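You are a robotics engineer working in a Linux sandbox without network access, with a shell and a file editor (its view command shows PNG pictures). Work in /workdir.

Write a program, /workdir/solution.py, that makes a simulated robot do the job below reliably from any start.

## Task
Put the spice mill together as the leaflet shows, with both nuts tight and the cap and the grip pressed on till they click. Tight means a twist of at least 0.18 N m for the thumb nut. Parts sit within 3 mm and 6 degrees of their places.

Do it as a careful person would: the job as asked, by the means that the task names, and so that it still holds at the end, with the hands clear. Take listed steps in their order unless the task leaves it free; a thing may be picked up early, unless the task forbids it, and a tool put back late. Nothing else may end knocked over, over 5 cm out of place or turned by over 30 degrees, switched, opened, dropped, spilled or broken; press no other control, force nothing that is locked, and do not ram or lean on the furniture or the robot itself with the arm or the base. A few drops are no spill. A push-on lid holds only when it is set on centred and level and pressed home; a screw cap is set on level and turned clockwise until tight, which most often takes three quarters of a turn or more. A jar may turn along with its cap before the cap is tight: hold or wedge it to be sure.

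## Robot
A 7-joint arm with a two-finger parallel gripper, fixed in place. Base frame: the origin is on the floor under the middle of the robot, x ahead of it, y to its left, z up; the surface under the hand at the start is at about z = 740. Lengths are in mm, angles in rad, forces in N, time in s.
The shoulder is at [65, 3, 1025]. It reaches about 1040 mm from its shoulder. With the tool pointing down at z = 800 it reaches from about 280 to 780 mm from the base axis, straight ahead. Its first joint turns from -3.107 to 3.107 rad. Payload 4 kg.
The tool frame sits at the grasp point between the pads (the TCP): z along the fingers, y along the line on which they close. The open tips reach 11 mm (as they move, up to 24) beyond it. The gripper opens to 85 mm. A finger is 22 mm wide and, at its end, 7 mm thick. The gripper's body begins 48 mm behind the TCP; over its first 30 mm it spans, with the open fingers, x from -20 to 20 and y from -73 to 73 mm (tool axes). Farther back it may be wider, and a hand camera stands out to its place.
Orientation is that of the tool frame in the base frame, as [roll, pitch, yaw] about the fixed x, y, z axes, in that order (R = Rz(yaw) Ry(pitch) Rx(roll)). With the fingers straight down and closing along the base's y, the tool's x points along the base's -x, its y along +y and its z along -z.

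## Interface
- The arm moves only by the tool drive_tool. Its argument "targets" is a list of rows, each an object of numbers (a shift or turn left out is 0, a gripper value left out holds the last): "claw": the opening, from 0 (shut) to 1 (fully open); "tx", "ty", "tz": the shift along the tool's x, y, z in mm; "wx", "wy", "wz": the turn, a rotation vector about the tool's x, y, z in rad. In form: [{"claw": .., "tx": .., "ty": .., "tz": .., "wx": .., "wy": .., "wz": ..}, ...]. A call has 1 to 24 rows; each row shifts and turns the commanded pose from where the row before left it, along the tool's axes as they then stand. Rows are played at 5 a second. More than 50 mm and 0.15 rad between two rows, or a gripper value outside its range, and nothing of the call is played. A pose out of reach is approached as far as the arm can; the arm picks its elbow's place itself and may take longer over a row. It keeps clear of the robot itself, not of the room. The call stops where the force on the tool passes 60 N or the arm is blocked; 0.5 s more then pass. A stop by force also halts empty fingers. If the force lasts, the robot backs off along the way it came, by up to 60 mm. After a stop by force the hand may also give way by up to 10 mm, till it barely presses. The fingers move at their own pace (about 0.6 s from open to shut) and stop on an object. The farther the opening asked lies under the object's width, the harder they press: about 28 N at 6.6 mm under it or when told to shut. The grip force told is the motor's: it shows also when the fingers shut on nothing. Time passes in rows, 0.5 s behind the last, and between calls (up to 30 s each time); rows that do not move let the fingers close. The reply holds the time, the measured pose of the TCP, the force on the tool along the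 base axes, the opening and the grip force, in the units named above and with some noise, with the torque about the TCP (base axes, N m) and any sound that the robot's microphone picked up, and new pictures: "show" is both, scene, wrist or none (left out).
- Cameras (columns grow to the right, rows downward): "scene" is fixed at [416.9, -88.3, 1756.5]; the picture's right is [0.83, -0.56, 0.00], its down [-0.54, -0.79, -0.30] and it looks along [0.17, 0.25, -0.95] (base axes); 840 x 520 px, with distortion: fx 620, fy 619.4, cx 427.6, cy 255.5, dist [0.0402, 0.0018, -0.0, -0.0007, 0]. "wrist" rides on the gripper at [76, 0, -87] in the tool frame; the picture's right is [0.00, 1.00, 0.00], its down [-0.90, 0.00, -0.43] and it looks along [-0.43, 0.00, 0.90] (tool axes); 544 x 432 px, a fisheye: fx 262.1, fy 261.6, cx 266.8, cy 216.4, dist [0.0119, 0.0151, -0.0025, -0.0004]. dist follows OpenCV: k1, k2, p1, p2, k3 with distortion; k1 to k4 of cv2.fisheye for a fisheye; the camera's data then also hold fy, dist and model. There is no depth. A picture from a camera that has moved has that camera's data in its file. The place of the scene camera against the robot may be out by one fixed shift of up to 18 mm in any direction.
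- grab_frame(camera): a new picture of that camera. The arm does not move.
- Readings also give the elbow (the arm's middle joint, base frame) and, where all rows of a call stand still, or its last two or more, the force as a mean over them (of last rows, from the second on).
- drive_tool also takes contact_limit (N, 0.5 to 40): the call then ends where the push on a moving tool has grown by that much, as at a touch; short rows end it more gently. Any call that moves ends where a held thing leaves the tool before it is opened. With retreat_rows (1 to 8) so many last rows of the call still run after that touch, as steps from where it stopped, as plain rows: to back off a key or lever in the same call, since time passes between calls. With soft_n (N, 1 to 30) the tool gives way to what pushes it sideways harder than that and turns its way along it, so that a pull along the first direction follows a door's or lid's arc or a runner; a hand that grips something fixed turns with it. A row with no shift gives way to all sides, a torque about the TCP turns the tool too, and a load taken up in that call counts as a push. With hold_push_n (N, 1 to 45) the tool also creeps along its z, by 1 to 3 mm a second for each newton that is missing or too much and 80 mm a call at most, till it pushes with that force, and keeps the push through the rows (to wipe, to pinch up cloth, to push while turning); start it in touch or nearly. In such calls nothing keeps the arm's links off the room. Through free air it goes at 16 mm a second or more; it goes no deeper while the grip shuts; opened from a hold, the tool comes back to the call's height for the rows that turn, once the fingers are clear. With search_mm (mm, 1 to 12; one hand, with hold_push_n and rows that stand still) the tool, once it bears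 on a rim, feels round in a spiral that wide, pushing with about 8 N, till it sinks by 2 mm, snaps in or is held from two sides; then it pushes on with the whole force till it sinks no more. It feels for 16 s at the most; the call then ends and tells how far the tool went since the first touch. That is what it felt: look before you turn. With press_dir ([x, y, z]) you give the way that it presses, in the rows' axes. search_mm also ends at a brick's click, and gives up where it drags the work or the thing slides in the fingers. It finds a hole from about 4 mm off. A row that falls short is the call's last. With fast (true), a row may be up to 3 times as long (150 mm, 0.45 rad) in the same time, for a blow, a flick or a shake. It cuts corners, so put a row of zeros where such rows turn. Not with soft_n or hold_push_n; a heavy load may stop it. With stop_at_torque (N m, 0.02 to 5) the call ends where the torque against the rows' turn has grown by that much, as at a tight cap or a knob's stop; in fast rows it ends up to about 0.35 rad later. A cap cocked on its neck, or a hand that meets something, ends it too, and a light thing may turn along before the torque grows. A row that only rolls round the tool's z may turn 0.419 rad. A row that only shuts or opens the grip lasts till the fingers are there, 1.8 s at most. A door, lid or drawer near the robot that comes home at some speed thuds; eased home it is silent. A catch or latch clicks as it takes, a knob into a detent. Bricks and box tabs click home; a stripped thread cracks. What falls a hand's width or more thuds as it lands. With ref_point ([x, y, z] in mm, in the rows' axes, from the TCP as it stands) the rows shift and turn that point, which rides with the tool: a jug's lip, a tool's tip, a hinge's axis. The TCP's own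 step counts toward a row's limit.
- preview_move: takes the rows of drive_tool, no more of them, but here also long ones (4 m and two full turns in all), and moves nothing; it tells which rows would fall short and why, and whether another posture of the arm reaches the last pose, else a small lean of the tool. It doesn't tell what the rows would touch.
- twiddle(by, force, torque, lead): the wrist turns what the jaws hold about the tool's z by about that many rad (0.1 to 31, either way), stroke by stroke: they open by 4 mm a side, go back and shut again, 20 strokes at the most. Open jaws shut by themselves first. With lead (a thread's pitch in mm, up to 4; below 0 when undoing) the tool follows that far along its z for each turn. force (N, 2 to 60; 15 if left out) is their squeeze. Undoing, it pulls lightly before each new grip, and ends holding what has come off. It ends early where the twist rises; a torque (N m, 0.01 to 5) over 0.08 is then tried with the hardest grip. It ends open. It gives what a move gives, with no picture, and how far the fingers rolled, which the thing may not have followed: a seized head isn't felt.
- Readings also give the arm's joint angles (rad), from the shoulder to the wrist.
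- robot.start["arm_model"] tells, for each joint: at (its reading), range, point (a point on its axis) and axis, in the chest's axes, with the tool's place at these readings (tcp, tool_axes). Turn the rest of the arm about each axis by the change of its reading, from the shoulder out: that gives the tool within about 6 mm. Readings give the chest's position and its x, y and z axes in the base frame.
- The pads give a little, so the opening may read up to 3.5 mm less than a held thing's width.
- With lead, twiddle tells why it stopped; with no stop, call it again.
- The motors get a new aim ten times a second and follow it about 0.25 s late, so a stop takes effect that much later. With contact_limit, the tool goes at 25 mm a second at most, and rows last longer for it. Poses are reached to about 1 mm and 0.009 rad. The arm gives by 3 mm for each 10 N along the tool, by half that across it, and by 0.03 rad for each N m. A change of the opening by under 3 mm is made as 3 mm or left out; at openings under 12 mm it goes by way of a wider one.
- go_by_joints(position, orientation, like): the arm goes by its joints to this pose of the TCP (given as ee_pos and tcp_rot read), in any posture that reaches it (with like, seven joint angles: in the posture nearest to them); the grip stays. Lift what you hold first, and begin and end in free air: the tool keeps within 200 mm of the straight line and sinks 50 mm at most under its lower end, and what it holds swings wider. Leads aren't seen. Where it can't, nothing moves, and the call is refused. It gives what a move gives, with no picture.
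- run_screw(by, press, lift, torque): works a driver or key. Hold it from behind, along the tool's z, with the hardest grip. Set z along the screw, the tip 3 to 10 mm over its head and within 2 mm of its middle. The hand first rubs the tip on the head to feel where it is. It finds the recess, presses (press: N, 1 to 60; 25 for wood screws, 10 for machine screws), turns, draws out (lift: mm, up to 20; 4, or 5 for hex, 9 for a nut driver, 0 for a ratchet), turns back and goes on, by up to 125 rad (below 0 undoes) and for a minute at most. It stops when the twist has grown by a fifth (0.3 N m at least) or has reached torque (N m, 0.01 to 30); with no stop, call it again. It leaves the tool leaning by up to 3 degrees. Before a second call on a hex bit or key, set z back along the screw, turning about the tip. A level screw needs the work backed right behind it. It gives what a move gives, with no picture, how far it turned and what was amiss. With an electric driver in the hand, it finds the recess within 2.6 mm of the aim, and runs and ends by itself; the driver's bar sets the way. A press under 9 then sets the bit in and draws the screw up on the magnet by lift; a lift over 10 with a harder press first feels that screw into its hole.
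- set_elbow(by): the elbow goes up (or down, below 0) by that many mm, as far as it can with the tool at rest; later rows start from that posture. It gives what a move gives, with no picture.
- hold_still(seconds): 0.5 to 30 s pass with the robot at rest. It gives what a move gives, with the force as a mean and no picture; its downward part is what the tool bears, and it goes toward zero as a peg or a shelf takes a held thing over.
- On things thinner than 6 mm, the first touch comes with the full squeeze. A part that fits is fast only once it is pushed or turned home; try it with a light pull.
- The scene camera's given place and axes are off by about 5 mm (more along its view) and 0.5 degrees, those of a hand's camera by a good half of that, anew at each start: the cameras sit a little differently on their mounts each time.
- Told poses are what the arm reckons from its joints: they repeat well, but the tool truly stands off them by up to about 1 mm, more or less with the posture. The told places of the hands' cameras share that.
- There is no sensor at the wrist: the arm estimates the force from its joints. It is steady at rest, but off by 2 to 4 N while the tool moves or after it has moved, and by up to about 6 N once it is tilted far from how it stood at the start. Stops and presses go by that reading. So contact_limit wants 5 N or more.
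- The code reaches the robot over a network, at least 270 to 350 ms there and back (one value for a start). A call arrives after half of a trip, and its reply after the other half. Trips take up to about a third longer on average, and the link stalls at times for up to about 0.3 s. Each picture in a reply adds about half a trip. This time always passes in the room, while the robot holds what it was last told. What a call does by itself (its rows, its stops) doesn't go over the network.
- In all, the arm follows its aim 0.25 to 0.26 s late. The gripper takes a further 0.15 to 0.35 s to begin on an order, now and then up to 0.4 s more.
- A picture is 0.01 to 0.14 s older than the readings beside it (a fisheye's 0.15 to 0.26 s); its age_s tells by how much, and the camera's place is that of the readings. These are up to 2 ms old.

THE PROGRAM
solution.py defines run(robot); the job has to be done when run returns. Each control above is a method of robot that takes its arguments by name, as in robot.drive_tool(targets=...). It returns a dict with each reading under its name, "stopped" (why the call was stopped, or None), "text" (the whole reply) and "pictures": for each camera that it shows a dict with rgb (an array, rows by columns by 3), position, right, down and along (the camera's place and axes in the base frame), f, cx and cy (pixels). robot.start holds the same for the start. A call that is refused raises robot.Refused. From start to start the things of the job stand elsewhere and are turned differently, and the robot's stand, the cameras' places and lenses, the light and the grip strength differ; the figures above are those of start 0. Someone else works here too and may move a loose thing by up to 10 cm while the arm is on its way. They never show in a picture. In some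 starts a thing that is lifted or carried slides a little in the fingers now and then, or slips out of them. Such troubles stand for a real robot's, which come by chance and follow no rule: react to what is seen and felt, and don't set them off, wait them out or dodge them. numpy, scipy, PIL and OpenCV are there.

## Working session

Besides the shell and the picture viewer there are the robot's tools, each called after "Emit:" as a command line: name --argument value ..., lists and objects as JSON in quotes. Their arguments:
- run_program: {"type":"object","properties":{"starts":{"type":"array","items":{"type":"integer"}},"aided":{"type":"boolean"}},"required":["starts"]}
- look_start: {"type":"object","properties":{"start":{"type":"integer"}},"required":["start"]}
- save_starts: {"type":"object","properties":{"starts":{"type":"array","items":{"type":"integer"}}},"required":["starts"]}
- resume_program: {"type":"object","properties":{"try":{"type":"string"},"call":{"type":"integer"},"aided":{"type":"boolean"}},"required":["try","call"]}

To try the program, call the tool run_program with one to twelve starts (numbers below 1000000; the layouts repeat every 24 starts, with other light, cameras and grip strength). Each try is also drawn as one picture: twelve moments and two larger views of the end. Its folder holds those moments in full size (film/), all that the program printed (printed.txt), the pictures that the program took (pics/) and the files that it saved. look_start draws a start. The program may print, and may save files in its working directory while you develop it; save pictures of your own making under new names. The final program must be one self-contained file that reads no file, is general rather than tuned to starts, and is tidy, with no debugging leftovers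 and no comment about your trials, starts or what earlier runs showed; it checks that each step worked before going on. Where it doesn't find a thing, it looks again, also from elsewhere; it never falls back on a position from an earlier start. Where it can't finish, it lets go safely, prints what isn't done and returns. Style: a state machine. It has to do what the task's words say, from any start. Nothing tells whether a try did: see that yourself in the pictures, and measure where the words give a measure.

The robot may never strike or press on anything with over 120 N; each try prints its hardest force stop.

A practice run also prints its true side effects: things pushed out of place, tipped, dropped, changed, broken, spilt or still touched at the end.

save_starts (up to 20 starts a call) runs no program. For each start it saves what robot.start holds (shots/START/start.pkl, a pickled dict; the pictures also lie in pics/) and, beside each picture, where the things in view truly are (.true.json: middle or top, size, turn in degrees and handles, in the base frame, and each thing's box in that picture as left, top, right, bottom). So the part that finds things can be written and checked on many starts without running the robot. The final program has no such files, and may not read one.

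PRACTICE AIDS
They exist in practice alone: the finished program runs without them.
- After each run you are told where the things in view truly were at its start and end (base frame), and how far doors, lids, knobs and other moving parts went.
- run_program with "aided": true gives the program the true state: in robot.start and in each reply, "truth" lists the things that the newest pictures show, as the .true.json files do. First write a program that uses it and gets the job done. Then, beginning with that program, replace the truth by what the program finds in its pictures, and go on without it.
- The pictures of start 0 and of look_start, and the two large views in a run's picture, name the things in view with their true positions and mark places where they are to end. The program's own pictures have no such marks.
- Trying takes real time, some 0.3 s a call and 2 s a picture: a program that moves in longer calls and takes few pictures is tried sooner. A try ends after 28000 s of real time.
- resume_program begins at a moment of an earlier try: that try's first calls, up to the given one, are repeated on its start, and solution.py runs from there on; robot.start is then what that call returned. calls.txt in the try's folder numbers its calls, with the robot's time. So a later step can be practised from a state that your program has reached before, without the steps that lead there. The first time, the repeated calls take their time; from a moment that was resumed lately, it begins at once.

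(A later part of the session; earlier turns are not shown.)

```bash
cd /workdir/dev; wc -l *.py; cat geo0.py parts.py
```

```text
   151 arm.py
   129 base.py
   185 bench.py
    36 col.py
    65 devtail.py
   124 dims.py
    12 e1.py
    42 e2.py
    29 e3.py
    21 e4.py
     4 ed.py
    18 fing.py
    31 fing2.py
   335 geo.py
   297 geo0.py
   464 job.py
    44 lib.py
    12 mk.py
    12 mont.py
    11 ov.py
   121 parts.py
   278 sight.py
    11 t1.py
    30 t2.py
    12 t3.py
     6 t4.py
     6 t5.py
  2486 total
import collections
import enum
import functools
import heapq
import itertools
import math

import cv2
import numpy as np
from scipy.spatial.transform import Rotation

UP = np.array([0.0, 0.0, 1.0])


# ---------------------------------------------------------------- geometry

def unit(v):
    v = np.asarray(v, float)
    return v / (np.linalg.norm(v, axis=-1, keepdims=True) + 1e-12)


def wrap(angle, period=2 * math.pi):
    return (angle + period / 2) % period - period / 2


def turn(vector):
    return cv2.Rodrigues(np.asarray(vector, float))[0]


def turn_of(matrix):
    return Rotation.from_matrix(matrix).as_rotvec()


def heading(v):
    return math.atan2(v[1], v[0])


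def level(angle):
    return np.array([math.cos(angle), math.sin(angle), 0.0])


def angle_between(a, b):
    return math.atan2(np.linalg.norm(np.cross(a, b)), np.dot(a, b))


def swing(a, b):
    """The shortest turn that takes direction a to direction b."""
    return turn(unit(np.cross(a, b)) * angle_between(a, b))


class Pose:
    """A rigid placement: axes R and origin p."""

    def __init__(self, p=(0, 0, 0), R=None):
        self.p = np.array(p, float)
        self.R = np.eye(3) if R is None else np.array(R, float)

    def __matmul__(self, other):
        return Pose(self.p + self.R @ other.p, self.R @ other.R)

    def __call__(self, points):
        return np.asarray(points, float) @ self.R.T + self.p

    def inv(self):
        return Pose(-self.R.T @ self.p, self.R.T)

    def shifted(self, by):
        return Pose(self.p + by, self.R)

    def turned(self, vector, about=None):
        about = self.p if about is None else about
        Q = turn(vector)
        return Pose(about + Q @ (self.p - about), Q @ self.R)

    @property
    def yaw(self):
        return heading(self.R[:, 0])

    @property
    def tilt(self):
        return angle_between(self.R[:, 2], UP)


def upright(p, yaw=0.0):
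    return Pose(p, turn(UP * yaw))


def square_up(matrix):
    u, _, vt = np.linalg.svd(matrix)
    return u @ vt


# ---------------------------------------------------------------- shapes

class Box:
    def __init__(self, xs, ys, zs, paint=None):
        self.lo, self.hi = np.array([xs, ys, zs], float).T
        self.paint = paint

    def inside(self, P, margin):
        return np.all((P > self.lo + margin) & (P < self.hi - margin), axis=-1)

    def creases(self, gap):
        points, tangents = [], []
        for a in range(3):
            b, c = (a + 1) % 3, (a + 2) % 3
            along = spread(self.lo[a], self.hi[a], gap)
            for vb in (self.lo[b], self.hi[b]):
                for vc in (self.lo[c], self.hi[c]):
                    P = np.zeros((len(along), 3))
                    P[:, a], P[:, b], P[:, c] = along, vb, vc
                    points.append(P)
                    tangents.append(np.tile(np.eye(3)[a], (len(along), 1)))
        return np.vstack(points), np.vstack(tangents)

    def skin(self, gap):
        points, normals = [], []
        for a in range(3):
            b, c = (a + 1) % 3, (a + 2) % 3
            B, C = np.meshgrid(spread(self.lo[b], self.hi[b], gap), spread(self.lo[c], self.hi[c], gap))
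            for value, sign in ((self.lo[a], -1), (self.hi[a], 1)):
                P = np.zeros((B.size, 3))
                P[:, a], P[:, b], P[:, c] = value, B.ravel(), C.ravel()
                points.append(P)
                normals.append(np.tile(sign * np.eye(3)[a], (B.size, 1)))
        return np.vstack(points), np.vstack(normals)

    def outline(self, eye, gap):
        return np.zeros((0, 3)), np.zeros((0, 3)), np.zeros((0, 3))


class Lathe:
    """A turned solid; the profile (radius, height) runs up its outer side."""

    def __init__(self, profile, paint=None, at=(0, 0, 0), axis=UP):
        self.profile = np.array(profile, float)
        self.paint = paint
        self.place = Pose(at, swing(UP, np.asarray(axis, float)))
        r, z = self.profile[:, 0].max(), self.profile[:, 1]
        corners = self.place([[-r, -r, z.min()], [r, r, z.max()]])
        self.lo, self.hi = corners.min(0), corners.max(0)

    def inside(self, P, margin):
        Q = self.place.inv()(P)
        r, z = self.profile.T
        limit = np.interp(Q[..., 2], z + 1e-6 * np.arange(len(z)), r)
        return ((np.hypot(Q[..., 0], Q[..., 1]) < limit - margin)
                & (Q[..., 2] > z[0] + margin) & (Q[..., 2] < z[-1] - margin))

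    def circle(self, r, z, gap):
        a = spread(0, 2 * math.pi * r, min(gap, max(0.5 * r, 1.0))) / r
        out = np.stack([np.cos(a), np.sin(a), 0 * a], 1)
        return self.place(out * r + UP * z), out @ self.place.R.T

    def creases(self, gap):
        rings = [self.circle(r, z, gap) for r, z in self.profile]
        return np.vstack([P for P, _ in rings]), np.cross(self.place.R[:, 2], np.vstack([N for _, N in rings]))

    def skin(self, gap):
        line = np.vstack([[0, self.profile[0, 1]], self.profile, [0, self.profile[-1, 1]]])
        points, normals = [], []
        for a, b in zip(line[:-1], line[1:]):
            length = np.linalg.norm(b - a)
            dr, dz = (b - a) / length
            for s in spread(0, length, gap):
                P, out = self.circle(a[0] + s * dr, a[1] + s * dz, gap)
                points.append(P)
                normals.append(out * dz - self.place.R[:, 2] * dr)
        return np.vstack(points), np.vstack(normals)

    def outline(self, eye, gap):
        """Where the curved sides turn away from an eye: points, tangents and normals."""
        e = self.place.inv()(eye)
        rho, phi = math.hypot(e[0], e[1]), heading(e)
        rows = [np.zeros((0, 9))]
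        for (r0, z0), (r1, z1) in zip(self.profile[:-1], self.profile[1:]):
            if z1 - z0 < 0.01:
                continue
            slope = (r1 - r0) / (z1 - z0)
            cos = (r0 + slope * (e[2] - z0)) / (rho + 1e-9)
            if abs(cos) >= 1:
                continue
            s = spread(0, z1 - z0, gap)[:, None]
            for side in (-1, 1):
                out = level(phi + side * math.acos(cos))
                along = out * slope + UP
                P = out * r0 + UP * z0 + s * along
                rows.append(np.hstack([P, np.tile(np.r_[unit(along), unit(out - slope * UP)], (len(P), 1))]))
        rows = np.vstack(rows)
        return self.place(rows[:, :3]), rows[:, 3:6] @ self.place.R.T, rows[:, 6:] @ self.place.R.T


def spread(lo, hi, gap):
    n = max(1, round(abs(hi - lo) / gap))
    return lo + (np.arange(n) + 0.5) * (hi - lo) / n


def rod(r, z0, z1, paint=None, x=0.0):
    return Lathe([(r, z0), (r, z1)], paint, (x, 0, 0))


def slab(length, width, z0, z1, paint=None, x=0.0):
    return Box((x - length / 2, x + length / 2), (-width / 2, width / 2), (z0, z1), paint)


class Shape:
    """Solids added in order, where one with no paint is cut out, with the edges and faces that a camera sees."""

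    def __init__(self, solids, gap=2.0):
        self.solids, self.gap, self.templates = solids, gap, {}
        self.lo = np.min([s.lo for s in solids if s.paint], 0)
        self.hi = np.max([s.hi for s in solids if s.paint], 0)
        self.middle = (self.lo + self.hi) / 2
        self.radius = np.linalg.norm(self.hi - self.lo) / 2
        P, T = (np.vstack(a) for a in zip(*(s.creases(gap) for s in solids)))
        U = unit(np.cross(T, [0.3, 0.5, 0.81]))
        a = spread(0, 2 * math.pi, 0.13)[:, None, None]
        filled = self.inside(P + 0.2 * (np.cos(a) * U + np.sin(a) * np.cross(T, U))).mean(0)
        keep = (filled > 0.05) & (filled < 0.95) & (abs(filled - 0.5) > 0.07)
        self.edge_points, self.edge_tangents = P[keep], T[keep]
        skins = [s.skin(1.5 * gap) for s in solids]
        P = np.vstack([P for P, _ in skins])
        N = np.vstack([N if s.paint else -N for s, (_, N) in zip(solids, skins)])
        paints = np.concatenate([[s.paint or solids[0].paint] * len(P) for s, (P, _) in zip(solids, skins)])
        keep = self.inside(P - 0.2 * N) & ~self.inside(P + 0.2 * N)
        self.skin_points, self.skin_normals, self.skin_paints = P[keep], N[keep], paints[keep]

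    def inside(self, P, margin=0.0):
        flat = P.reshape(-1, 3)
        result = np.zeros(len(flat), bool)
        near = np.flatnonzero(np.all((flat > self.lo + margin) & (flat < self.hi - margin), axis=1))
        if len(near):
            Q, hit = flat[near], np.zeros(len(near), bool)
            for s in self.solids:
                hit = hit | s.inside(Q, margin) if s.paint else hit & ~s.inside(Q, -margin)
            result[near] = hit
        return result.reshape(P.shape[:-1])

    def hides(self, P, eye, margin=0.25):
        """Which points lie behind this shape as seen from the eye."""
        ray = unit(eye - P) + 1e-9
        a, b = (self.lo - P) / ray, (self.hi - P) / ray
        first, last = np.maximum(np.minimum(a, b).max(1), 0.3), np.maximum(a, b).min(1)
        crossing = np.flatnonzero(last > first)
        hidden = np.zeros(len(P), bool)
        if len(crossing):
            first, last = first[crossing, None], last[crossing, None]
            steps = int(np.clip((last - first).max() / 1.5, 8, 36))
            s = first + (last - first) * spread(0, 1, 1 / steps) ** 1.5
            hidden[crossing] = self.inside(P[crossing, None] + s[..., None] * ray[crossing, None], margin).any(1)
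        return hidden

    def edges(self, eye):
        """Points and tangents of the edges that an eye sees."""
        P, T, N = (np.vstack(a) for a in zip(*(s.outline(eye, self.gap) for s in self.solids if s.paint)))
        keep = self.inside(P - 0.2 * N) & ~self.inside(P + 0.2 * N)
        P, T = np.vstack([self.edge_points, P[keep]]), np.vstack([self.edge_tangents, T[keep]])
        seen = ~self.hides(P, eye)
        return P[seen], T[seen]

    def faces(self, eye, most=150):
        """Surface points that an eye sees, with their paints."""
        facing = np.einsum('ij,ij->i', unit(eye - self.skin_points), self.skin_normals)
        index = np.flatnonzero(facing > 0.3)
        index = index[np.linspace(0, len(index) - 1, min(len(index), most)).astype(int)]
        index = index[~self.hides(self.skin_points[index], eye)]
        return self.skin_points[index], self.skin_paints[index]

    def template(self, eye):
        """A thinned-out copy of edges() and faces(), shared among nearby eyes."""
        away = eye - self.middle
        key = tuple(np.round(unit(away) * 8).astype(int)) + (round(3 * math.log(np.linalg.norm(away))),)
        if key not in self.templates:
            P, T = self.edges(eye)
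            index = np.linspace(0, len(P) - 1, min(len(P), 140)).astype(int)
            self.templates[key] = (P[index], T[index], *self.faces(eye, 70))
        return self.templates[key]


class Boxes:
    """A rough bulk made of boxes, given by their lowest and highest corners."""

    def __init__(self, lo, hi):
        self.lo, self.hi = np.atleast_2d(lo), np.atleast_2d(hi)
        self.corners = np.vstack([np.where(high, self.hi, self.lo) for high in itertools.product((0, 1), repeat=3)])

    def hides(self, P, eye, margin):
        ray = (P - eye)[:, None] + 1e-9
        a, b = (self.lo + margin - eye) / ray, (self.hi - margin - eye) / ray
        first, last = np.minimum(a, b).max(2), np.maximum(a, b).min(2)
        return ((first < last) & (first > 0) & (first < 1)).any(1)

    def gap(self, P, most=20.0):
        """The distance to the nearest of the points, if less than `most`."""
        P = P[np.all((P > self.lo.min(0) - most) & (P < self.hi.max(0) + most), axis=1), None]
        outside = np.maximum(np.maximum(self.lo - P, P - self.hi), 0)
        return math.sqrt(np.einsum('ijk,ijk->ij', outside, outside).min(initial=most ** 2))


# ---------------------------------------------------------------- the things

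STUD = 68.0
CRANK = 75.0
TRAY_FLOOR = 4.6


def both_ends(make):
    return [make(-STUD), make(STUD)]


def tray(paint):
    return Shape([slab(238.5, 268.5, 0, 12, paint), slab(230, 260, TRAY_FLOOR, 12)], gap=5)


SHAPES = {
    'body': Shape([slab(189.4, 109, 0, 12.3, 'black'), slab(163.9, 58, 12.3, 69, 'brown'),
                   slab(60.3, 40, 49.2, 69), Box((-52.25, 52.25), (-29, 23), (12.3, 49.2)),
                   Box((-34, 34), (-29.5, -29), (53, 65), 'brass'),
                   *both_ends(lambda x: rod(2.9, 69, 102.8, 'steel', x)),
                   slab(60.3, 13.8, 53, 57.6, 'steel'), rod(9, 57.6, 66.9, 'steel'), rod(5.1, 57.6, 66.9)], gap=2.5),
    'drawer': Shape([slab(101.6, 50.3, 0, 34, 'wood'), slab(92.3, 41, 4, 34),
                     Lathe([(5, 0), (5, 8.9), (8.75, 8.9), (8.75, 18.4)], 'brass', (0, -25.15, 19.8), (0, -1, 0))]),
    'deck': Shape([slab(164.2, 58.2, 0, 11.9, 'wood'), rod(20.9, 0, 11.9),
                   *both_ends(lambda x: rod(8.8, 11.9, 21.7, 'brass', x)),
                   *both_ends(lambda x: rod(3.55, 0, 21.7, None, x))]),
    'ring': Shape([Lathe([(20, 0), (20, 10), (27, 10), (27, 20)], 'white'), rod(16.1, 0, 20)], gap=1.5),
    'spindle': Shape([rod(4.5, 0, 13.7, 'steel'), Lathe([(12.6, 13.7), (12.6, 21.7), (6.9, 36.2)], 'white'),
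                      rod(4.9, 36.2, 100, 'steel'), slab(7.2, 7.2, 100, 109, 'steel'),
                      Lathe([(2.85, 109), (2.85, 117), (1.6, 120)], 'steel')], gap=1.5),
    'hopper': Shape([slab(161.7, 24.1, 0, 3.7, 'brass'),
                     Lathe([(26.9, 0), (26.9, 3.7), (20.7, 3.7), (28.95, 26.6), (28.95, 44)], 'brass'),
                     Lathe([(17.7, 0), (26.2, 26.6), (26.2, 44)]), *both_ends(lambda x: rod(3.65, 0, 3.7, None, x)),
                     slab(53, 4.8, 35, 40.5, 'brass'), rod(8.6, 32, 40.5, 'brass'), rod(5.5, 32, 40.5)], gap=1.5),
    'nut': Shape([Lathe([(8, 0), (8, 4.5), (12.65, 4.5), (12.65, 14.5)], 'steel'), rod(3.2, 0, 14.5)], gap=1.2),
    'cover': Shape([Lathe([(29, 0), (29, 7.9), (27, 10)], 'brown'), rod(5.45, 0, 10)], gap=1.5),
    'collar': Shape([rod(11.9, 0, 9.7, 'red'), rod(5.6, 0, 9.7)], gap=1.2),
    'arm': Shape([slab(21.8, 21.8, 0, 9.7, 'black'), Box((10.9, CRANK), (-5.75, 5.75), (0, 8.9), 'black'),
                  rod(9.95, 0, 9.7, 'black', CRANK), slab(8.2, 8.2, 0, 9.7),
                  Lathe([(2.9, 9.7), (2.9, 19), (1.75, 22)], 'steel', (CRANK, 0, 0))], gap=1.5),
    'cap': Shape([Lathe([(8.95, 0), (8.95, 12.9), (5, 17)], 'brass'), rod(3.2, 0, 12)], gap=1.0),
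    'grip': Shape([Lathe([(10, 0), (10, 12), (14, 18.5), (14, 28.7), (9, 33.7)], 'wood'), rod(3.2, 0, 13)], gap=1.2),
    'teal tray': tray('teal'),
    'blue tray': tray('blue'),
}

# How often a thing repeats in one turn about its upright axis; 0 for a round one.
REPEATS = {'body': 1, 'drawer': 1, 'arm': 1, 'deck': 2, 'hopper': 2, 'teal tray': 2, 'blue tray': 2}

# The ways in which a thing can rest on a flat top, as turns in degrees about its x and y.
RESTS = {
    'drawer': [(0, 0), (-90, 0), (180, 0)],
    'deck': [(0, 0), (180, 0)],
    'ring': [(0, 0), (180, 0), (0, 90)],
    'spindle': [(0, 0), (0, 95)],
    'hopper': [(0, 0), (180, 0)],
    'nut': [(0, 0), (180, 0), (0, 90)],
    'cover': [(0, 0), (180, 0), (0, 90)],
    'collar': [(0, 0), (0, 90)],
    'arm': [(0, 0), (90, 0), (-90, 0), (180, 9)],
    'cap': [(0, 0), (0, 90), (180, 0)],
    'grip': [(0, 78), (0, 90), (0, 0), (180, 0)],
}


def rests(kind):
    return [turn([0, math.radians(b), 0]) @ turn([math.radians(a), 0, 0]) for a, b in RESTS.get(kind, [(0, 0)])]


class Thing:
    """A shape at a pose, with how well the last picture bore that pose out."""

    def __init__(self, kind, pose, match=0.0):
        self.kind, self.shape, self.pose, self.match = kind, SHAPES[kind], pose, match

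    def at(self, pose):
        return Thing(self.kind, pose)

    @property
    def middle(self):
        return self.pose(self.shape.middle)

    def points(self):
        return self.pose(np.vstack([self.shape.edge_points, self.shape.skin_points[::3]]))

    def holds(self, P, margin=0.0):
        return self.shape.inside(self.pose.inv()(P), margin)


def resting(kind, R, middle, floor):
    """A thing turned by R, its middle over the given spot and its lowest point on the floor."""
    shape = SHAPES[kind]
    p = np.asarray(middle, float)[:2] - (R @ shape.middle)[:2]
    return Thing(kind, Pose([*p, floor - (shape.edge_points @ R[2]).min()], R))


# ---------------------------------------------------------------- the hand's bulk

def tip_reach(opening):
    """How far the fingertips stand beyond the TCP."""
    return math.sqrt(57 ** 2 - (opening / 2 - 5.5) ** 2) - 32.6


@functools.lru_cache(None)
def hand_shape(opening):
    half, tip = opening / 2, tip_reach(opening)
    swung = 0.8 * (1 - opening / 85)
    knuckle = np.array([30.6 + 31.7 * math.cos(swung - 0.12), -83.5 + 31.7 * math.sin(swung - 0.12)])
    halves = [(11, half, half + 7.3, tip - 38, tip), (8, half + 7, half + 14, tip - 38, tip - 6),
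              (14, half, half + 17, tip - 52, tip - 38), (14, half + 10, half + 31, tip - 57, tip - 45),
              (20, 0, 38, -80, -48), (40, 0, 44, -145, -78), (47, 0, 47, -350, -145)]
    for width, a, b in ((19.5, np.array([13.2, -77.5]), np.array([half + 8.3, tip - 52])),
                        (13.5, knuckle, np.array([half + 25.7, tip - 51]))):
        for y, z in np.linspace(a, b, 6):
            halves.append((width, y - 6.5, y + 6.5, z - 6, z + 6))
    lo = [(-w, y, z0) for w, y0, y1, z0, _ in halves for y in (y0, -y1)]
    hi = [(w, y, z1) for w, y0, y1, _, z1 in halves for y in (y1, -y0)]
    return Boxes(lo + [(40, -26, -130), (40, -50, -215)], hi + [(106, 26, -67), (100, 50, -140)])
```

```bash
cd /workdir/dev; cat sight.py arm.py
```

```text
# ---------------------------------------------------------------- pictures

BORDER = 100


def sample(image, uv):
    flat = uv.reshape(-1, 2).astype(np.float32)
    padded = np.resize(flat, (-(-len(flat) // 1024), 1024, 2))
    values = cv2.remap(image, padded, None, cv2.INTER_LINEAR, borderMode=cv2.BORDER_REPLICATE)
    return values.reshape(-1, *image.shape[2:])[:len(flat)].reshape(*uv.shape[:-1], *image.shape[2:])


def ramp(x, zero, one):
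    return np.clip((x - zero) / (one - zero), 0, 1)


def paint_maps(rgb):
    """For each paint, how much each pixel looks like it; the grey table sets white."""
    pixels = rgb[::3, ::3].reshape(-1, 3)
    grey = pixels[(np.ptp(pixels, axis=1) < 0.25 * pixels.mean(1)) & (pixels.mean(1) > 90) & (pixels.max(1) < 250)]
    white = np.median(grey, 0) if len(grey) > 200 else np.full(3, 190.0)
    even = rgb * (white.mean() / white).astype(np.float32) + 8
    red, blue = np.log(even[..., 0] / even[..., 1]), np.log(even[..., 2] / even[..., 1])
    light = (even.max(2) - 8) / max(float(white.mean()), 150.0)
    plain = ramp(abs(red), 0.3, 0.15) * ramp(abs(blue), 0.25, 0.12)
    return {
        'black': ramp(abs(red), 0.35, 0.2) * ramp(abs(blue - 0.05), 0.35, 0.2) * ramp(light, 0.7, 0.45),
        'white': plain * ramp(light, 0.4, 0.7),
        'steel': np.maximum(plain * ramp(light, 0.1, 0.3), 0.4),
        'blue': ramp(red, -0.05, -0.18) * ramp(blue, 0.1, 0.2),
        'teal': ramp(red, -0.12, -0.28) * ramp(abs(blue), 0.22, 0.12),
        'brass': ramp(blue, -0.3, -0.6) * ramp(red, 0.75, 0.5),
        'brown': ramp(red, 0.22, 0.38) * ramp(red, 1.3, 0.9) * ramp(blue, 0.1, -0.1) * ramp(blue, -0.95, -0.7),
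        'red': ramp(red, 0.45, 0.8) * ramp(blue, -0.35, -0.2),
        'wood': ramp(red, -0.03, 0.05) * ramp(red, 0.45, 0.3) * ramp(blue, -0.1, -0.2) * ramp(blue, -0.85, -0.6),
    }


def edge_maps(rgb):
    """For eight directions, how clear an edge facing that way runs within a pixel of each pixel."""
    gx, gy = (cv2.Sobel(rgb, cv2.CV_32F, *d, scale=1 / 8) for d in ((1, 0), (0, 1)))
    xx, yy, xy = (gx * gx).sum(2), (gy * gy).sum(2), (gx * gy).sum(2)
    facing = 0.5 * np.arctan2(2 * xy, xx - yy)
    slope = np.sqrt(xx + yy)
    rows, columns = np.indices(slope.shape, np.float32)
    beside = [cv2.remap(slope, columns + k * np.cos(facing), rows + k * np.sin(facing), cv2.INTER_LINEAR)
              for k in (-1, 1)]
    clear = ramp(slope / (rgb.mean(2) + 40), 0.025, 0.11) * (slope >= np.maximum(*beside))
    maps = [(clear * np.cos(facing - k * math.pi / 8) ** 12).astype(np.float32) for k in range(8)]
    return np.stack([0.75 * cv2.dilate(m, np.ones((3, 3))) + 0.25 * m for m in maps])


class View:
    """A picture with its camera. `mount` corrects the camera's told place; `hand` is what the hand hides."""

    def __init__(self, picture, mount=None):
        self.told = Pose(picture['position'],
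                         square_up(np.array([picture['right'], picture['down'], picture['along']], float).T))
        self.place = self.told @ (mount or Pose())
        self.focal = np.array([picture['f'], picture.get('fy', picture['f'])])
        self.centre = np.array([picture['cx'], picture['cy']])
        self.dist = np.array(picture['dist'], float)
        self.fisheye = picture['model'] == 'fisheye'
        self.rgb = cv2.GaussianBlur(picture['rgb'].astype(np.float32), (0, 0), 0.6)
        self.tool, self.hand = None, None
        self.levels = {}

    def pixels(self, P):
        x, y, z = np.moveaxis(self.place.inv()(P), -1, 0)
        if self.fisheye:
            r = np.hypot(x, y) + 1e-9
            t = np.arctan2(r, z)
            k, t2 = self.dist, np.minimum(t * t, 2.0)
            gain = t * (1 + t2 * (k[0] + t2 * (k[1] + t2 * (k[2] + t2 * k[3])))) / r
            a, b = x * gain, y * gain
        else:
            k1, k2, p1, p2, k3 = self.dist
            x, y = x / z, y / z
            r2 = x * x + y * y
            gain = 1 + r2 * (k1 + r2 * (k2 + r2 * k3))
            a = x * gain + 2 * p1 * x * y + p2 * (r2 + 2 * x * x)
            b = y * gain + p1 * (r2 + 2 * y * y) + 2 * p2 * x * y
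        return np.stack([a, b], -1) * self.focal + self.centre

    def shows(self, P, others=()):
        """Which points are in the picture and not behind the hand or the other things."""
        uv = self.pixels(P)
        seen = np.all((uv > 5) & (uv < np.array(self.rgb.shape[1::-1]) - 5), axis=1)
        if self.fisheye:
            seen &= np.linalg.norm(uv - self.centre, axis=1) < 265
        hiders = [(t.shape, t.pose, 0.0) for t in others] + ([(self.hand, self.tool, -1.2)] if self.hand else [])
        for bulk, pose, margin in hiders:
            back = pose.inv()
            seen[seen] = ~bulk.hides(back(P[seen]), back(self.place.p), margin)
        return seen

    def across(self, P, T):
        """Pixels of edge points, and the edges' normals in the picture."""
        uv = self.pixels(P)
        along = unit(self.pixels(P + 0.1 * T) - uv)
        return uv, np.stack([-along[:, 1], along[:, 0]], 1)

    def find_edges(self, uv, normal, reach):
        """The offset along each normal to the best edge within reach, and how clear that edge is."""
        step = 0.5
        s = np.arange(-reach - 1, reach + 1.01, step)
        tangent = np.stack([normal[:, 1], -normal[:, 0]], 1)
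        line = uv[:, None] + s[:, None] * normal[:, None]
        colour = sum(sample(self.rgb, line + k * tangent[:, None]) for k in (-1, 0, 1)) / 3
        slope = np.linalg.norm(colour[:, 2:] - colour[:, :-2], axis=2)
        s = s[1:-1]
        clear = slope / (colour[:, 1:-1].mean(2) + 40)
        peak = (slope[:, 1:-1] >= slope[:, :-2]) & (slope[:, 1:-1] > slope[:, 2:])
        merit = peak * np.minimum(clear[:, 1:-1], 0.25) * np.exp(-0.5 * (s[1:-1] / (0.7 * reach)) ** 2)
        rows, best = np.arange(len(uv)), merit.argmax(1) + 1
        a, b, c = (slope[rows, best + k] for k in (-1, 0, 1))
        offset = s[best] + step * np.clip(0.5 * (a - c) / (a - 2 * b + c - 1e-9), -0.5, 0.5)
        return offset, ramp(clear[rows, best], 0.025, 0.125) * (merit.max(1) > 0)

    def paints(self):
        return paint_maps(self.rgb)

    def maps(self, shrink):
        """The eight edge maps and then the paint maps, of the picture made smaller by `shrink`."""
        if shrink not in self.levels:
            def small(image):
                return cv2.resize(image, None, fx=1 / shrink, fy=1 / shrink, interpolation=cv2.INTER_AREA)
            maps = np.concatenate([edge_maps(small(self.rgb)), [small(m) for m in self.paints.values()]])
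            self.levels[shrink] = np.pad(maps.astype(np.float32), ((0, 0), (BORDER, BORDER), (BORDER, BORDER)))
        return self.levels[shrink]

    def scale(self, p):
        """Pixels to the millimetre at a point."""
        return self.focal[0] / np.linalg.norm(p - self.place.p)


# ---------------------------------------------------------------- fitting shapes to pictures

def seen_edges(view, thing, others):
    P, T = thing.shape.edges(thing.pose.inv()(view.place.p))
    seen = view.shows(thing.pose(P), others)
    return P[seen], T[seen], seen.mean()


def share_shown(view, thing, others):
    """How much of a thing the hand, the other things and the picture's frame leave in view."""
    faces = thing.shape.template(thing.pose.inv()(view.place.p))[2]
    return view.shows(thing.pose(faces), others).mean() if len(faces) else 0.0


def misfit(view, pose, P, T, reach):
    """For edge points: their places, pixels moved per millimetre, offsets to the picture's edges, weights."""
    W = pose(P)
    uv, normal = view.across(W, T @ pose.R.T)
    offset, clear = view.find_edges(uv, normal, reach)
    gain = np.stack([np.einsum('ij,ij->i', view.pixels(W + 0.01 * e) - uv, normal) / 0.01 for e in np.eye(3)], 1)
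    return W, gain, offset, 0.6 * clear / (1 + (offset / (0.3 * reach)) ** 2) ** 2


def rate(view, thing, others=()):
    """How well a picture bears out a thing's pose, from 0 to 1, by its edges and its paint."""
    P, T, share = seen_edges(view, thing, others)
    if share < 0.15 or len(P) < 20:
        return 0.0
    uv, normal = view.across(thing.pose(P), T @ thing.pose.R.T)
    offset, clear = view.find_edges(uv, normal, 2)
    edges = np.mean(np.sqrt(clear) * np.exp(-0.5 * (offset / 0.7) ** 2))
    F, paints = thing.shape.faces(thing.pose.inv()(view.place.p))
    seen = view.shows(thing.pose(F), others)
    uv, paints = view.pixels(thing.pose(F[seen])), paints[seen]
    likeness = [sample(view.paints[p], uv[paints == p]) for p in set(paints)]
    overall = sum(a.sum() for a in likeness) / max(len(uv), 1)
    worst = min([a.mean() for a in likeness if len(a) >= 4], default=1.0)
    return float(edges * ramp(overall, 0.1, 0.65) * ramp(worst, -0.2, 0.25))


def fit(views, thing, slack, others=(), reaches=(5, 3, 2, 2), axes=np.eye(3), pivot=None, prior=None):
    """Slide a thing onto the pictures' edges.

    `slack` tells how far it may stray from `prior`: three shifts and three turns about `pivot`, along `axes`.
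    """
    prior = prior or thing.pose
    anchor = thing.shape.middle if pivot is None else prior.inv()(pivot)
    basis = np.kron(np.eye(2), axes)
    stiffness = basis @ np.diag(1 / np.square(slack)) @ basis.T
    pose, edges = thing.pose, None
    for k, reach in enumerate(reaches):
        if k % 2 == 0:
            edges = [seen_edges(view, thing.at(pose), others)[:2] for view in views]
        for _ in range(2):
            H = stiffness.copy()
            g = -stiffness @ np.r_[pose(anchor) - prior(anchor), turn_of(pose.R @ prior.R.T)]
            for view, (P, T) in zip(views, edges):
                if len(P):
                    W, gain, offset, weight = misfit(view, pose, P, T, reach)
                    J = np.c_[gain, np.cross(W - pose(anchor), gain)]
                    H += J.T @ (J * weight[:, None])
                    g += J.T @ (weight * offset)
            x = np.linalg.solve(H, g)
            pose = pose.turned(x[3:], pose(anchor)).shifted(x[:3])
    found = thing.at(pose)
    found.match = float(np.mean([rate(view, found, others) for view in views]))
    return found


def fit_mount(views, thing, others):
    """Fit the wrist camera's true place on its mount together with a thing that the views show from all sides."""
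    stiffness = 1 / np.square([3, 3, 3, 0.008, 0.008, 0.008, 20, 20, 0.01, 0.0001, 0.0001, 0.5])
    mount, pose = Pose(), thing.pose
    for reach in (8, 6, 5, 4, 3, 2, 2, None):
        for view in views:
            view.place = view.told @ mount
        if reach is None:
            break
        H = np.diag(stiffness)
        g = -stiffness * np.r_[mount.p, turn_of(mount.R), pose.p - thing.pose.p, turn_of(pose.R @ thing.pose.R.T)]
        for view in views:
            P, T, _ = seen_edges(view, thing.at(pose), others)
            W, gain, offset, weight = misfit(view, pose, P, T, reach)
            own = gain @ view.place.R
            J = np.c_[-own, -np.cross(view.place.inv()(W), own), gain, np.cross(W - pose.p, gain)]
            H += J.T @ (J * weight[:, None]) / 4
            g += J.T @ (weight * offset) / 4
        x = np.linalg.solve(H, g)
        mount, pose = mount @ Pose(x[:3], turn(x[3:6])), pose.turned(x[9:]).shifted(x[6:9])
    return mount, Thing(thing.kind, pose, np.mean([rate(view, thing.at(pose), others) for view in views]))


def shrink_for(view, thing):
    return next((s for s in (1, 1.5, 2, 3, 4) if thing.shape.radius * view.scale(thing.middle) / s < 30), 6)


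def slide(view, thing, span):
    """Shift a thing by up to `span` over the table to where it suits the picture best: (score, thing)."""
    shrink = shrink_for(view, thing)
    P, T, F, paints = thing.shape.template(thing.pose.inv()(view.place.p))
    uv, normal = view.across(thing.pose(P), T @ thing.pose.R.T)
    layers = np.r_[np.round(np.arctan2(normal[:, 1], normal[:, 0]) * 8 / math.pi).astype(int) % 8,
                   [8 + list(view.paints).index(p) for p in paints]].astype(int)
    weights = np.r_[np.full(len(P), 0.6 / len(P)), np.full(len(F), 0.4 / max(len(F), 1))]
    uv = np.round((np.vstack([uv, view.pixels(thing.pose(F))]) + 0.5) / shrink - 0.5).astype(int)
    gain = (view.pixels(thing.middle + np.eye(3)[:2]) - view.pixels(thing.middle)).T / shrink
    n = min(int(span * np.abs(gain).max()) + 1, BORDER // 2 - 1)
    windows = np.lib.stride_tricks.sliding_window_view(view.maps(shrink), (2 * n + 1, 2 * n + 1), axis=(1, 2))
    columns, rows = (np.clip(uv[:, k] + BORDER - n, 0, windows.shape[2 - k] - 1) for k in (0, 1))
    score = np.tensordot(weights.astype(np.float32), windows[layers, rows, columns], 1)
    row, column = np.unravel_index(score.argmax(), score.shape)
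    shift = np.r_[np.linalg.solve(gain, [column - n, row - n]), 0]
    return float(score.max()), thing.at(thing.pose.shifted(shift))


def headings(view, thing, around=math.pi):
    """The thing turned about the vertical in steps that its template can tell apart."""
    flat = abs(thing.pose.R[2, 2]) > 0.99
    repeats = REPEATS.get(thing.kind, 0 if flat else 1)
    if repeats == 0:
        return [thing]
    step = 3.0 * shrink_for(view, thing) / (thing.shape.radius * view.scale(thing.middle))
    limit = min(around, math.pi / repeats)
    return [thing.at(thing.pose.turned(UP * a, thing.middle)) for a in spread(-limit, limit, min(step, 0.25))]


RESTING = (20, 20, 0.3, 0.001, 0.001, 0.5)


def spot(view, seeds, span, others=(), keep=3):
    """The best fits, best first, of things that rest within `span` of the seeds."""
    scored = sorted((slide(view, seed, span) for seed in seeds), key=lambda s: -s[0])
    chosen = []
    for _, thing in scored:
        if len(chosen) < keep and not any(np.linalg.norm(thing.middle - t.middle) < 0.4 * thing.shape.radius
                                          and np.linalg.norm(turn_of(thing.pose.R @ t.pose.R.T)) < 0.2 for t in chosen):
            chosen.append(thing)
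    fits = [fit([view], t, RESTING, others, (2 * shrink_for(view, t) + 1, 3, 2, 2)) for t in chosen]
    return sorted(fits, key=lambda t: -t.match)


# ---------------------------------------------------------------- the arm

WRIST, FOREARM, UPPER_ARM = 309.5, 314.4, 420.8
LONGEST_SPAN = 720.0
LENS, SIGHT = np.array([76.0, 0.0, -87.0]), np.array([-0.43, 0.0, 0.90])
STILL = {'tx': 0.0}


class Setback(Exception):
    """A step did not go as it should."""


class Arm:
    """Drives the tool and keeps the pose that it was last told to take.

    An orientation is told as a lean away from straight down and a roll, which is 0 with the camera on the far side.
    """

    def __init__(self, robot):
        start = robot.start
        self.robot, self.reading, self.mount = robot, start, Pose()
        self.aim = self.pose
        first, second = start['arm_model']['point'][:2]
        self.shoulder = Pose(start['chest position'], np.transpose(start['chest axes']))([*first[:2], second[2]])

    @property
    def pose(self):
        return Pose(self.reading['ee_pos'], Rotation.from_euler('xyz', self.reading['tcp_rot']).as_matrix())

    @property
    def opening(self):
        return int(np.clip(round(self.reading['opening']), 0, 85))

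    def azimuth(self, p):
        return heading(p - self.shoulder)

    def lean_and_roll(self, pose):
        lean = turn_of(swing(-UP, pose.R[:, 2]))
        return lean, wrap(heading(turn(-lean) @ pose.R[:, 0]) - self.azimuth(pose.p))

    def posed(self, p, lean, roll):
        return Pose(p, turn(lean) @ turn(UP * (self.azimuth(p) + roll)) @ np.diag([1.0, -1.0, -1.0]))

    def wrist(self, pose):
        return pose.p - WRIST * pose.R[:, 2] - self.shoulder

    def reaches(self, pose):
        """Whether the arm can take a pose with its elbow up and its wrist joints clear of their stops."""
        wrist = self.wrist(pose)
        span = np.linalg.norm(wrist)
        if not 255 < span <= LONGEST_SPAN or abs(self.lean_and_roll(pose)[1]) > 2.4:
            return False
        side = level(heading(wrist) + math.pi / 2)
        bend = math.acos((span ** 2 + FOREARM ** 2 - UPPER_ARM ** 2) / (2 * span * FOREARM))
        forearm = turn(side * bend) @ wrist / span
        hinge = np.cross(forearm, pose.R[:, 2])
        x, y, _ = (hinge * np.sign(hinge @ side) + 0.3 * side) @ pose.R
        return abs(math.atan2(x, -y)) < 2.5 and angle_between(forearm, pose.R[:, 2]) < 1.85

    def drawn_in(self, pose):
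        """The pose, brought towards the shoulder's axis as far as it is out of reach."""
        wrist = self.wrist(pose)
        excess = math.hypot(*wrist[:2]) - math.sqrt(LONGEST_SPAN ** 2 - wrist[2] ** 2)
        return pose.shifted(-level(heading(wrist)) * max(excess, 0.0))

    def path(self, poses, step=45.0):
        """Poses a row apart along straight lines through the given ones, without the first."""
        path = []
        for a, b in zip(poses[:-1], poses[1:]):
            (lean0, roll0), (lean1, roll1) = self.lean_and_roll(a), self.lean_and_roll(b)
            for n in itertools.count(max(1, math.ceil(np.linalg.norm(b.p - a.p) / step))):
                leg = [self.posed(a.p + (b.p - a.p) * f, lean0 + (lean1 - lean0) * f, roll0 + (roll1 - roll0) * f)
                       for f in np.linspace(0, 1, n + 1)]
                if all(np.linalg.norm(turn_of(u.R.T @ v.R)) < 0.14 for u, v in zip(leg[:-1], leg[1:])):
                    break
            path += leg[1:]
        return path

    def follow(self, path, opening=None, still=0, show=None, **options):
        """Play a path; tells why it stopped early, or None."""
        poses = [self.aim] + list(path) + [path[-1] if path else self.aim] * still
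        steps = [a.inv() @ b for a, b in zip(poses[:-1], poses[1:])]
        rows = [dict(zip(('tx', 'ty', 'tz', 'wx', 'wy', 'wz'), np.round(np.r_[s.p, turn_of(s.R)], 6).tolist()))
                for s in steps]
        if opening is not None:
            rows[0]['claw'] = float(np.clip(opening / 85, 0, 1))
        for first in range(0, len(rows), 24):
            last = first + 24 >= len(rows)
            self.reading = self.robot.drive_tool(targets=rows[first:first + 24], **options,
                                                 **({'show': show} if show and last else {}))
            if self.reading['stopped']:
                self.aim = self.pose
                return self.reading['stopped']
        self.aim = poses[-1]
        return None

    def run(self, path, **options):
        """Play a path that nothing should stop."""
        stopped = self.follow(path, **options)
        if stopped:
            raise Setback(stopped)

    def go(self, *poses, step=45.0, **options):
        self.run(self.path([self.aim, *poses], step), **options)

    def feel(self, pose, force, step=5.0):
        """Move straight towards a pose until the push has grown by `force`; tells how far short it ends."""
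        way, before = unit(pose.p - self.aim.p), np.array(self.reading['ft_force'])
        path = self.path([self.aim, pose], step)
        for first in range(0, len(path), 23):
            stopped = self.follow(path[first:first + 23], still=1, contact_limit=force)
            if stopped or (before - self.reading['ft_force']) @ way > force:
                break
        short = (pose.p - self.pose.p) @ way
        if stopped:
            self.aim = Pose(pose.p - way * short, min(path, key=lambda p: np.linalg.norm(p.p - self.pose.p)).R)
        return short

    def settle(self, pose):
        """Go to a pose in free air and take out the greater part of the arm's following error."""
        self.go(pose, step=20.0, still=2)
        for _ in range(3):
            error = self.pose.p - pose.p
            if np.linalg.norm(error[:2]) < 0.35:
                break
            self.aim = self.aim.shifted(0.6 * error)
            self.go(pose, still=2)

    def grip(self, opening):
        self.reading = self.robot.drive_tool(targets=[{'claw': float(np.clip(opening / 85, 0, 1))}])

    def call(self, control, **arguments):
        """Use a control that moves the tool in its own way."""
        self.reading = getattr(self.robot, control)(**arguments)
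        self.aim = self.pose
        return self.reading['text']

    def view(self):
        """The wrist camera's picture from where the tool stands."""
        if 'wrist' not in self.reading.get('pictures', {}):
            self.run([], still=2, show='wrist')
        view = View(self.reading['pictures']['wrist'], self.mount)
        view.tool, view.hand = self.pose, hand_shape(self.opening)
        return view

    def viewpoint(self, target, distance, lean, roll):
        """The tool's pose that has the camera's axis run through a target at the given distance."""
        R = self.posed(target, lean, roll).R
        return Pose(target - R @ (LENS + distance * SIGHT), R)
```

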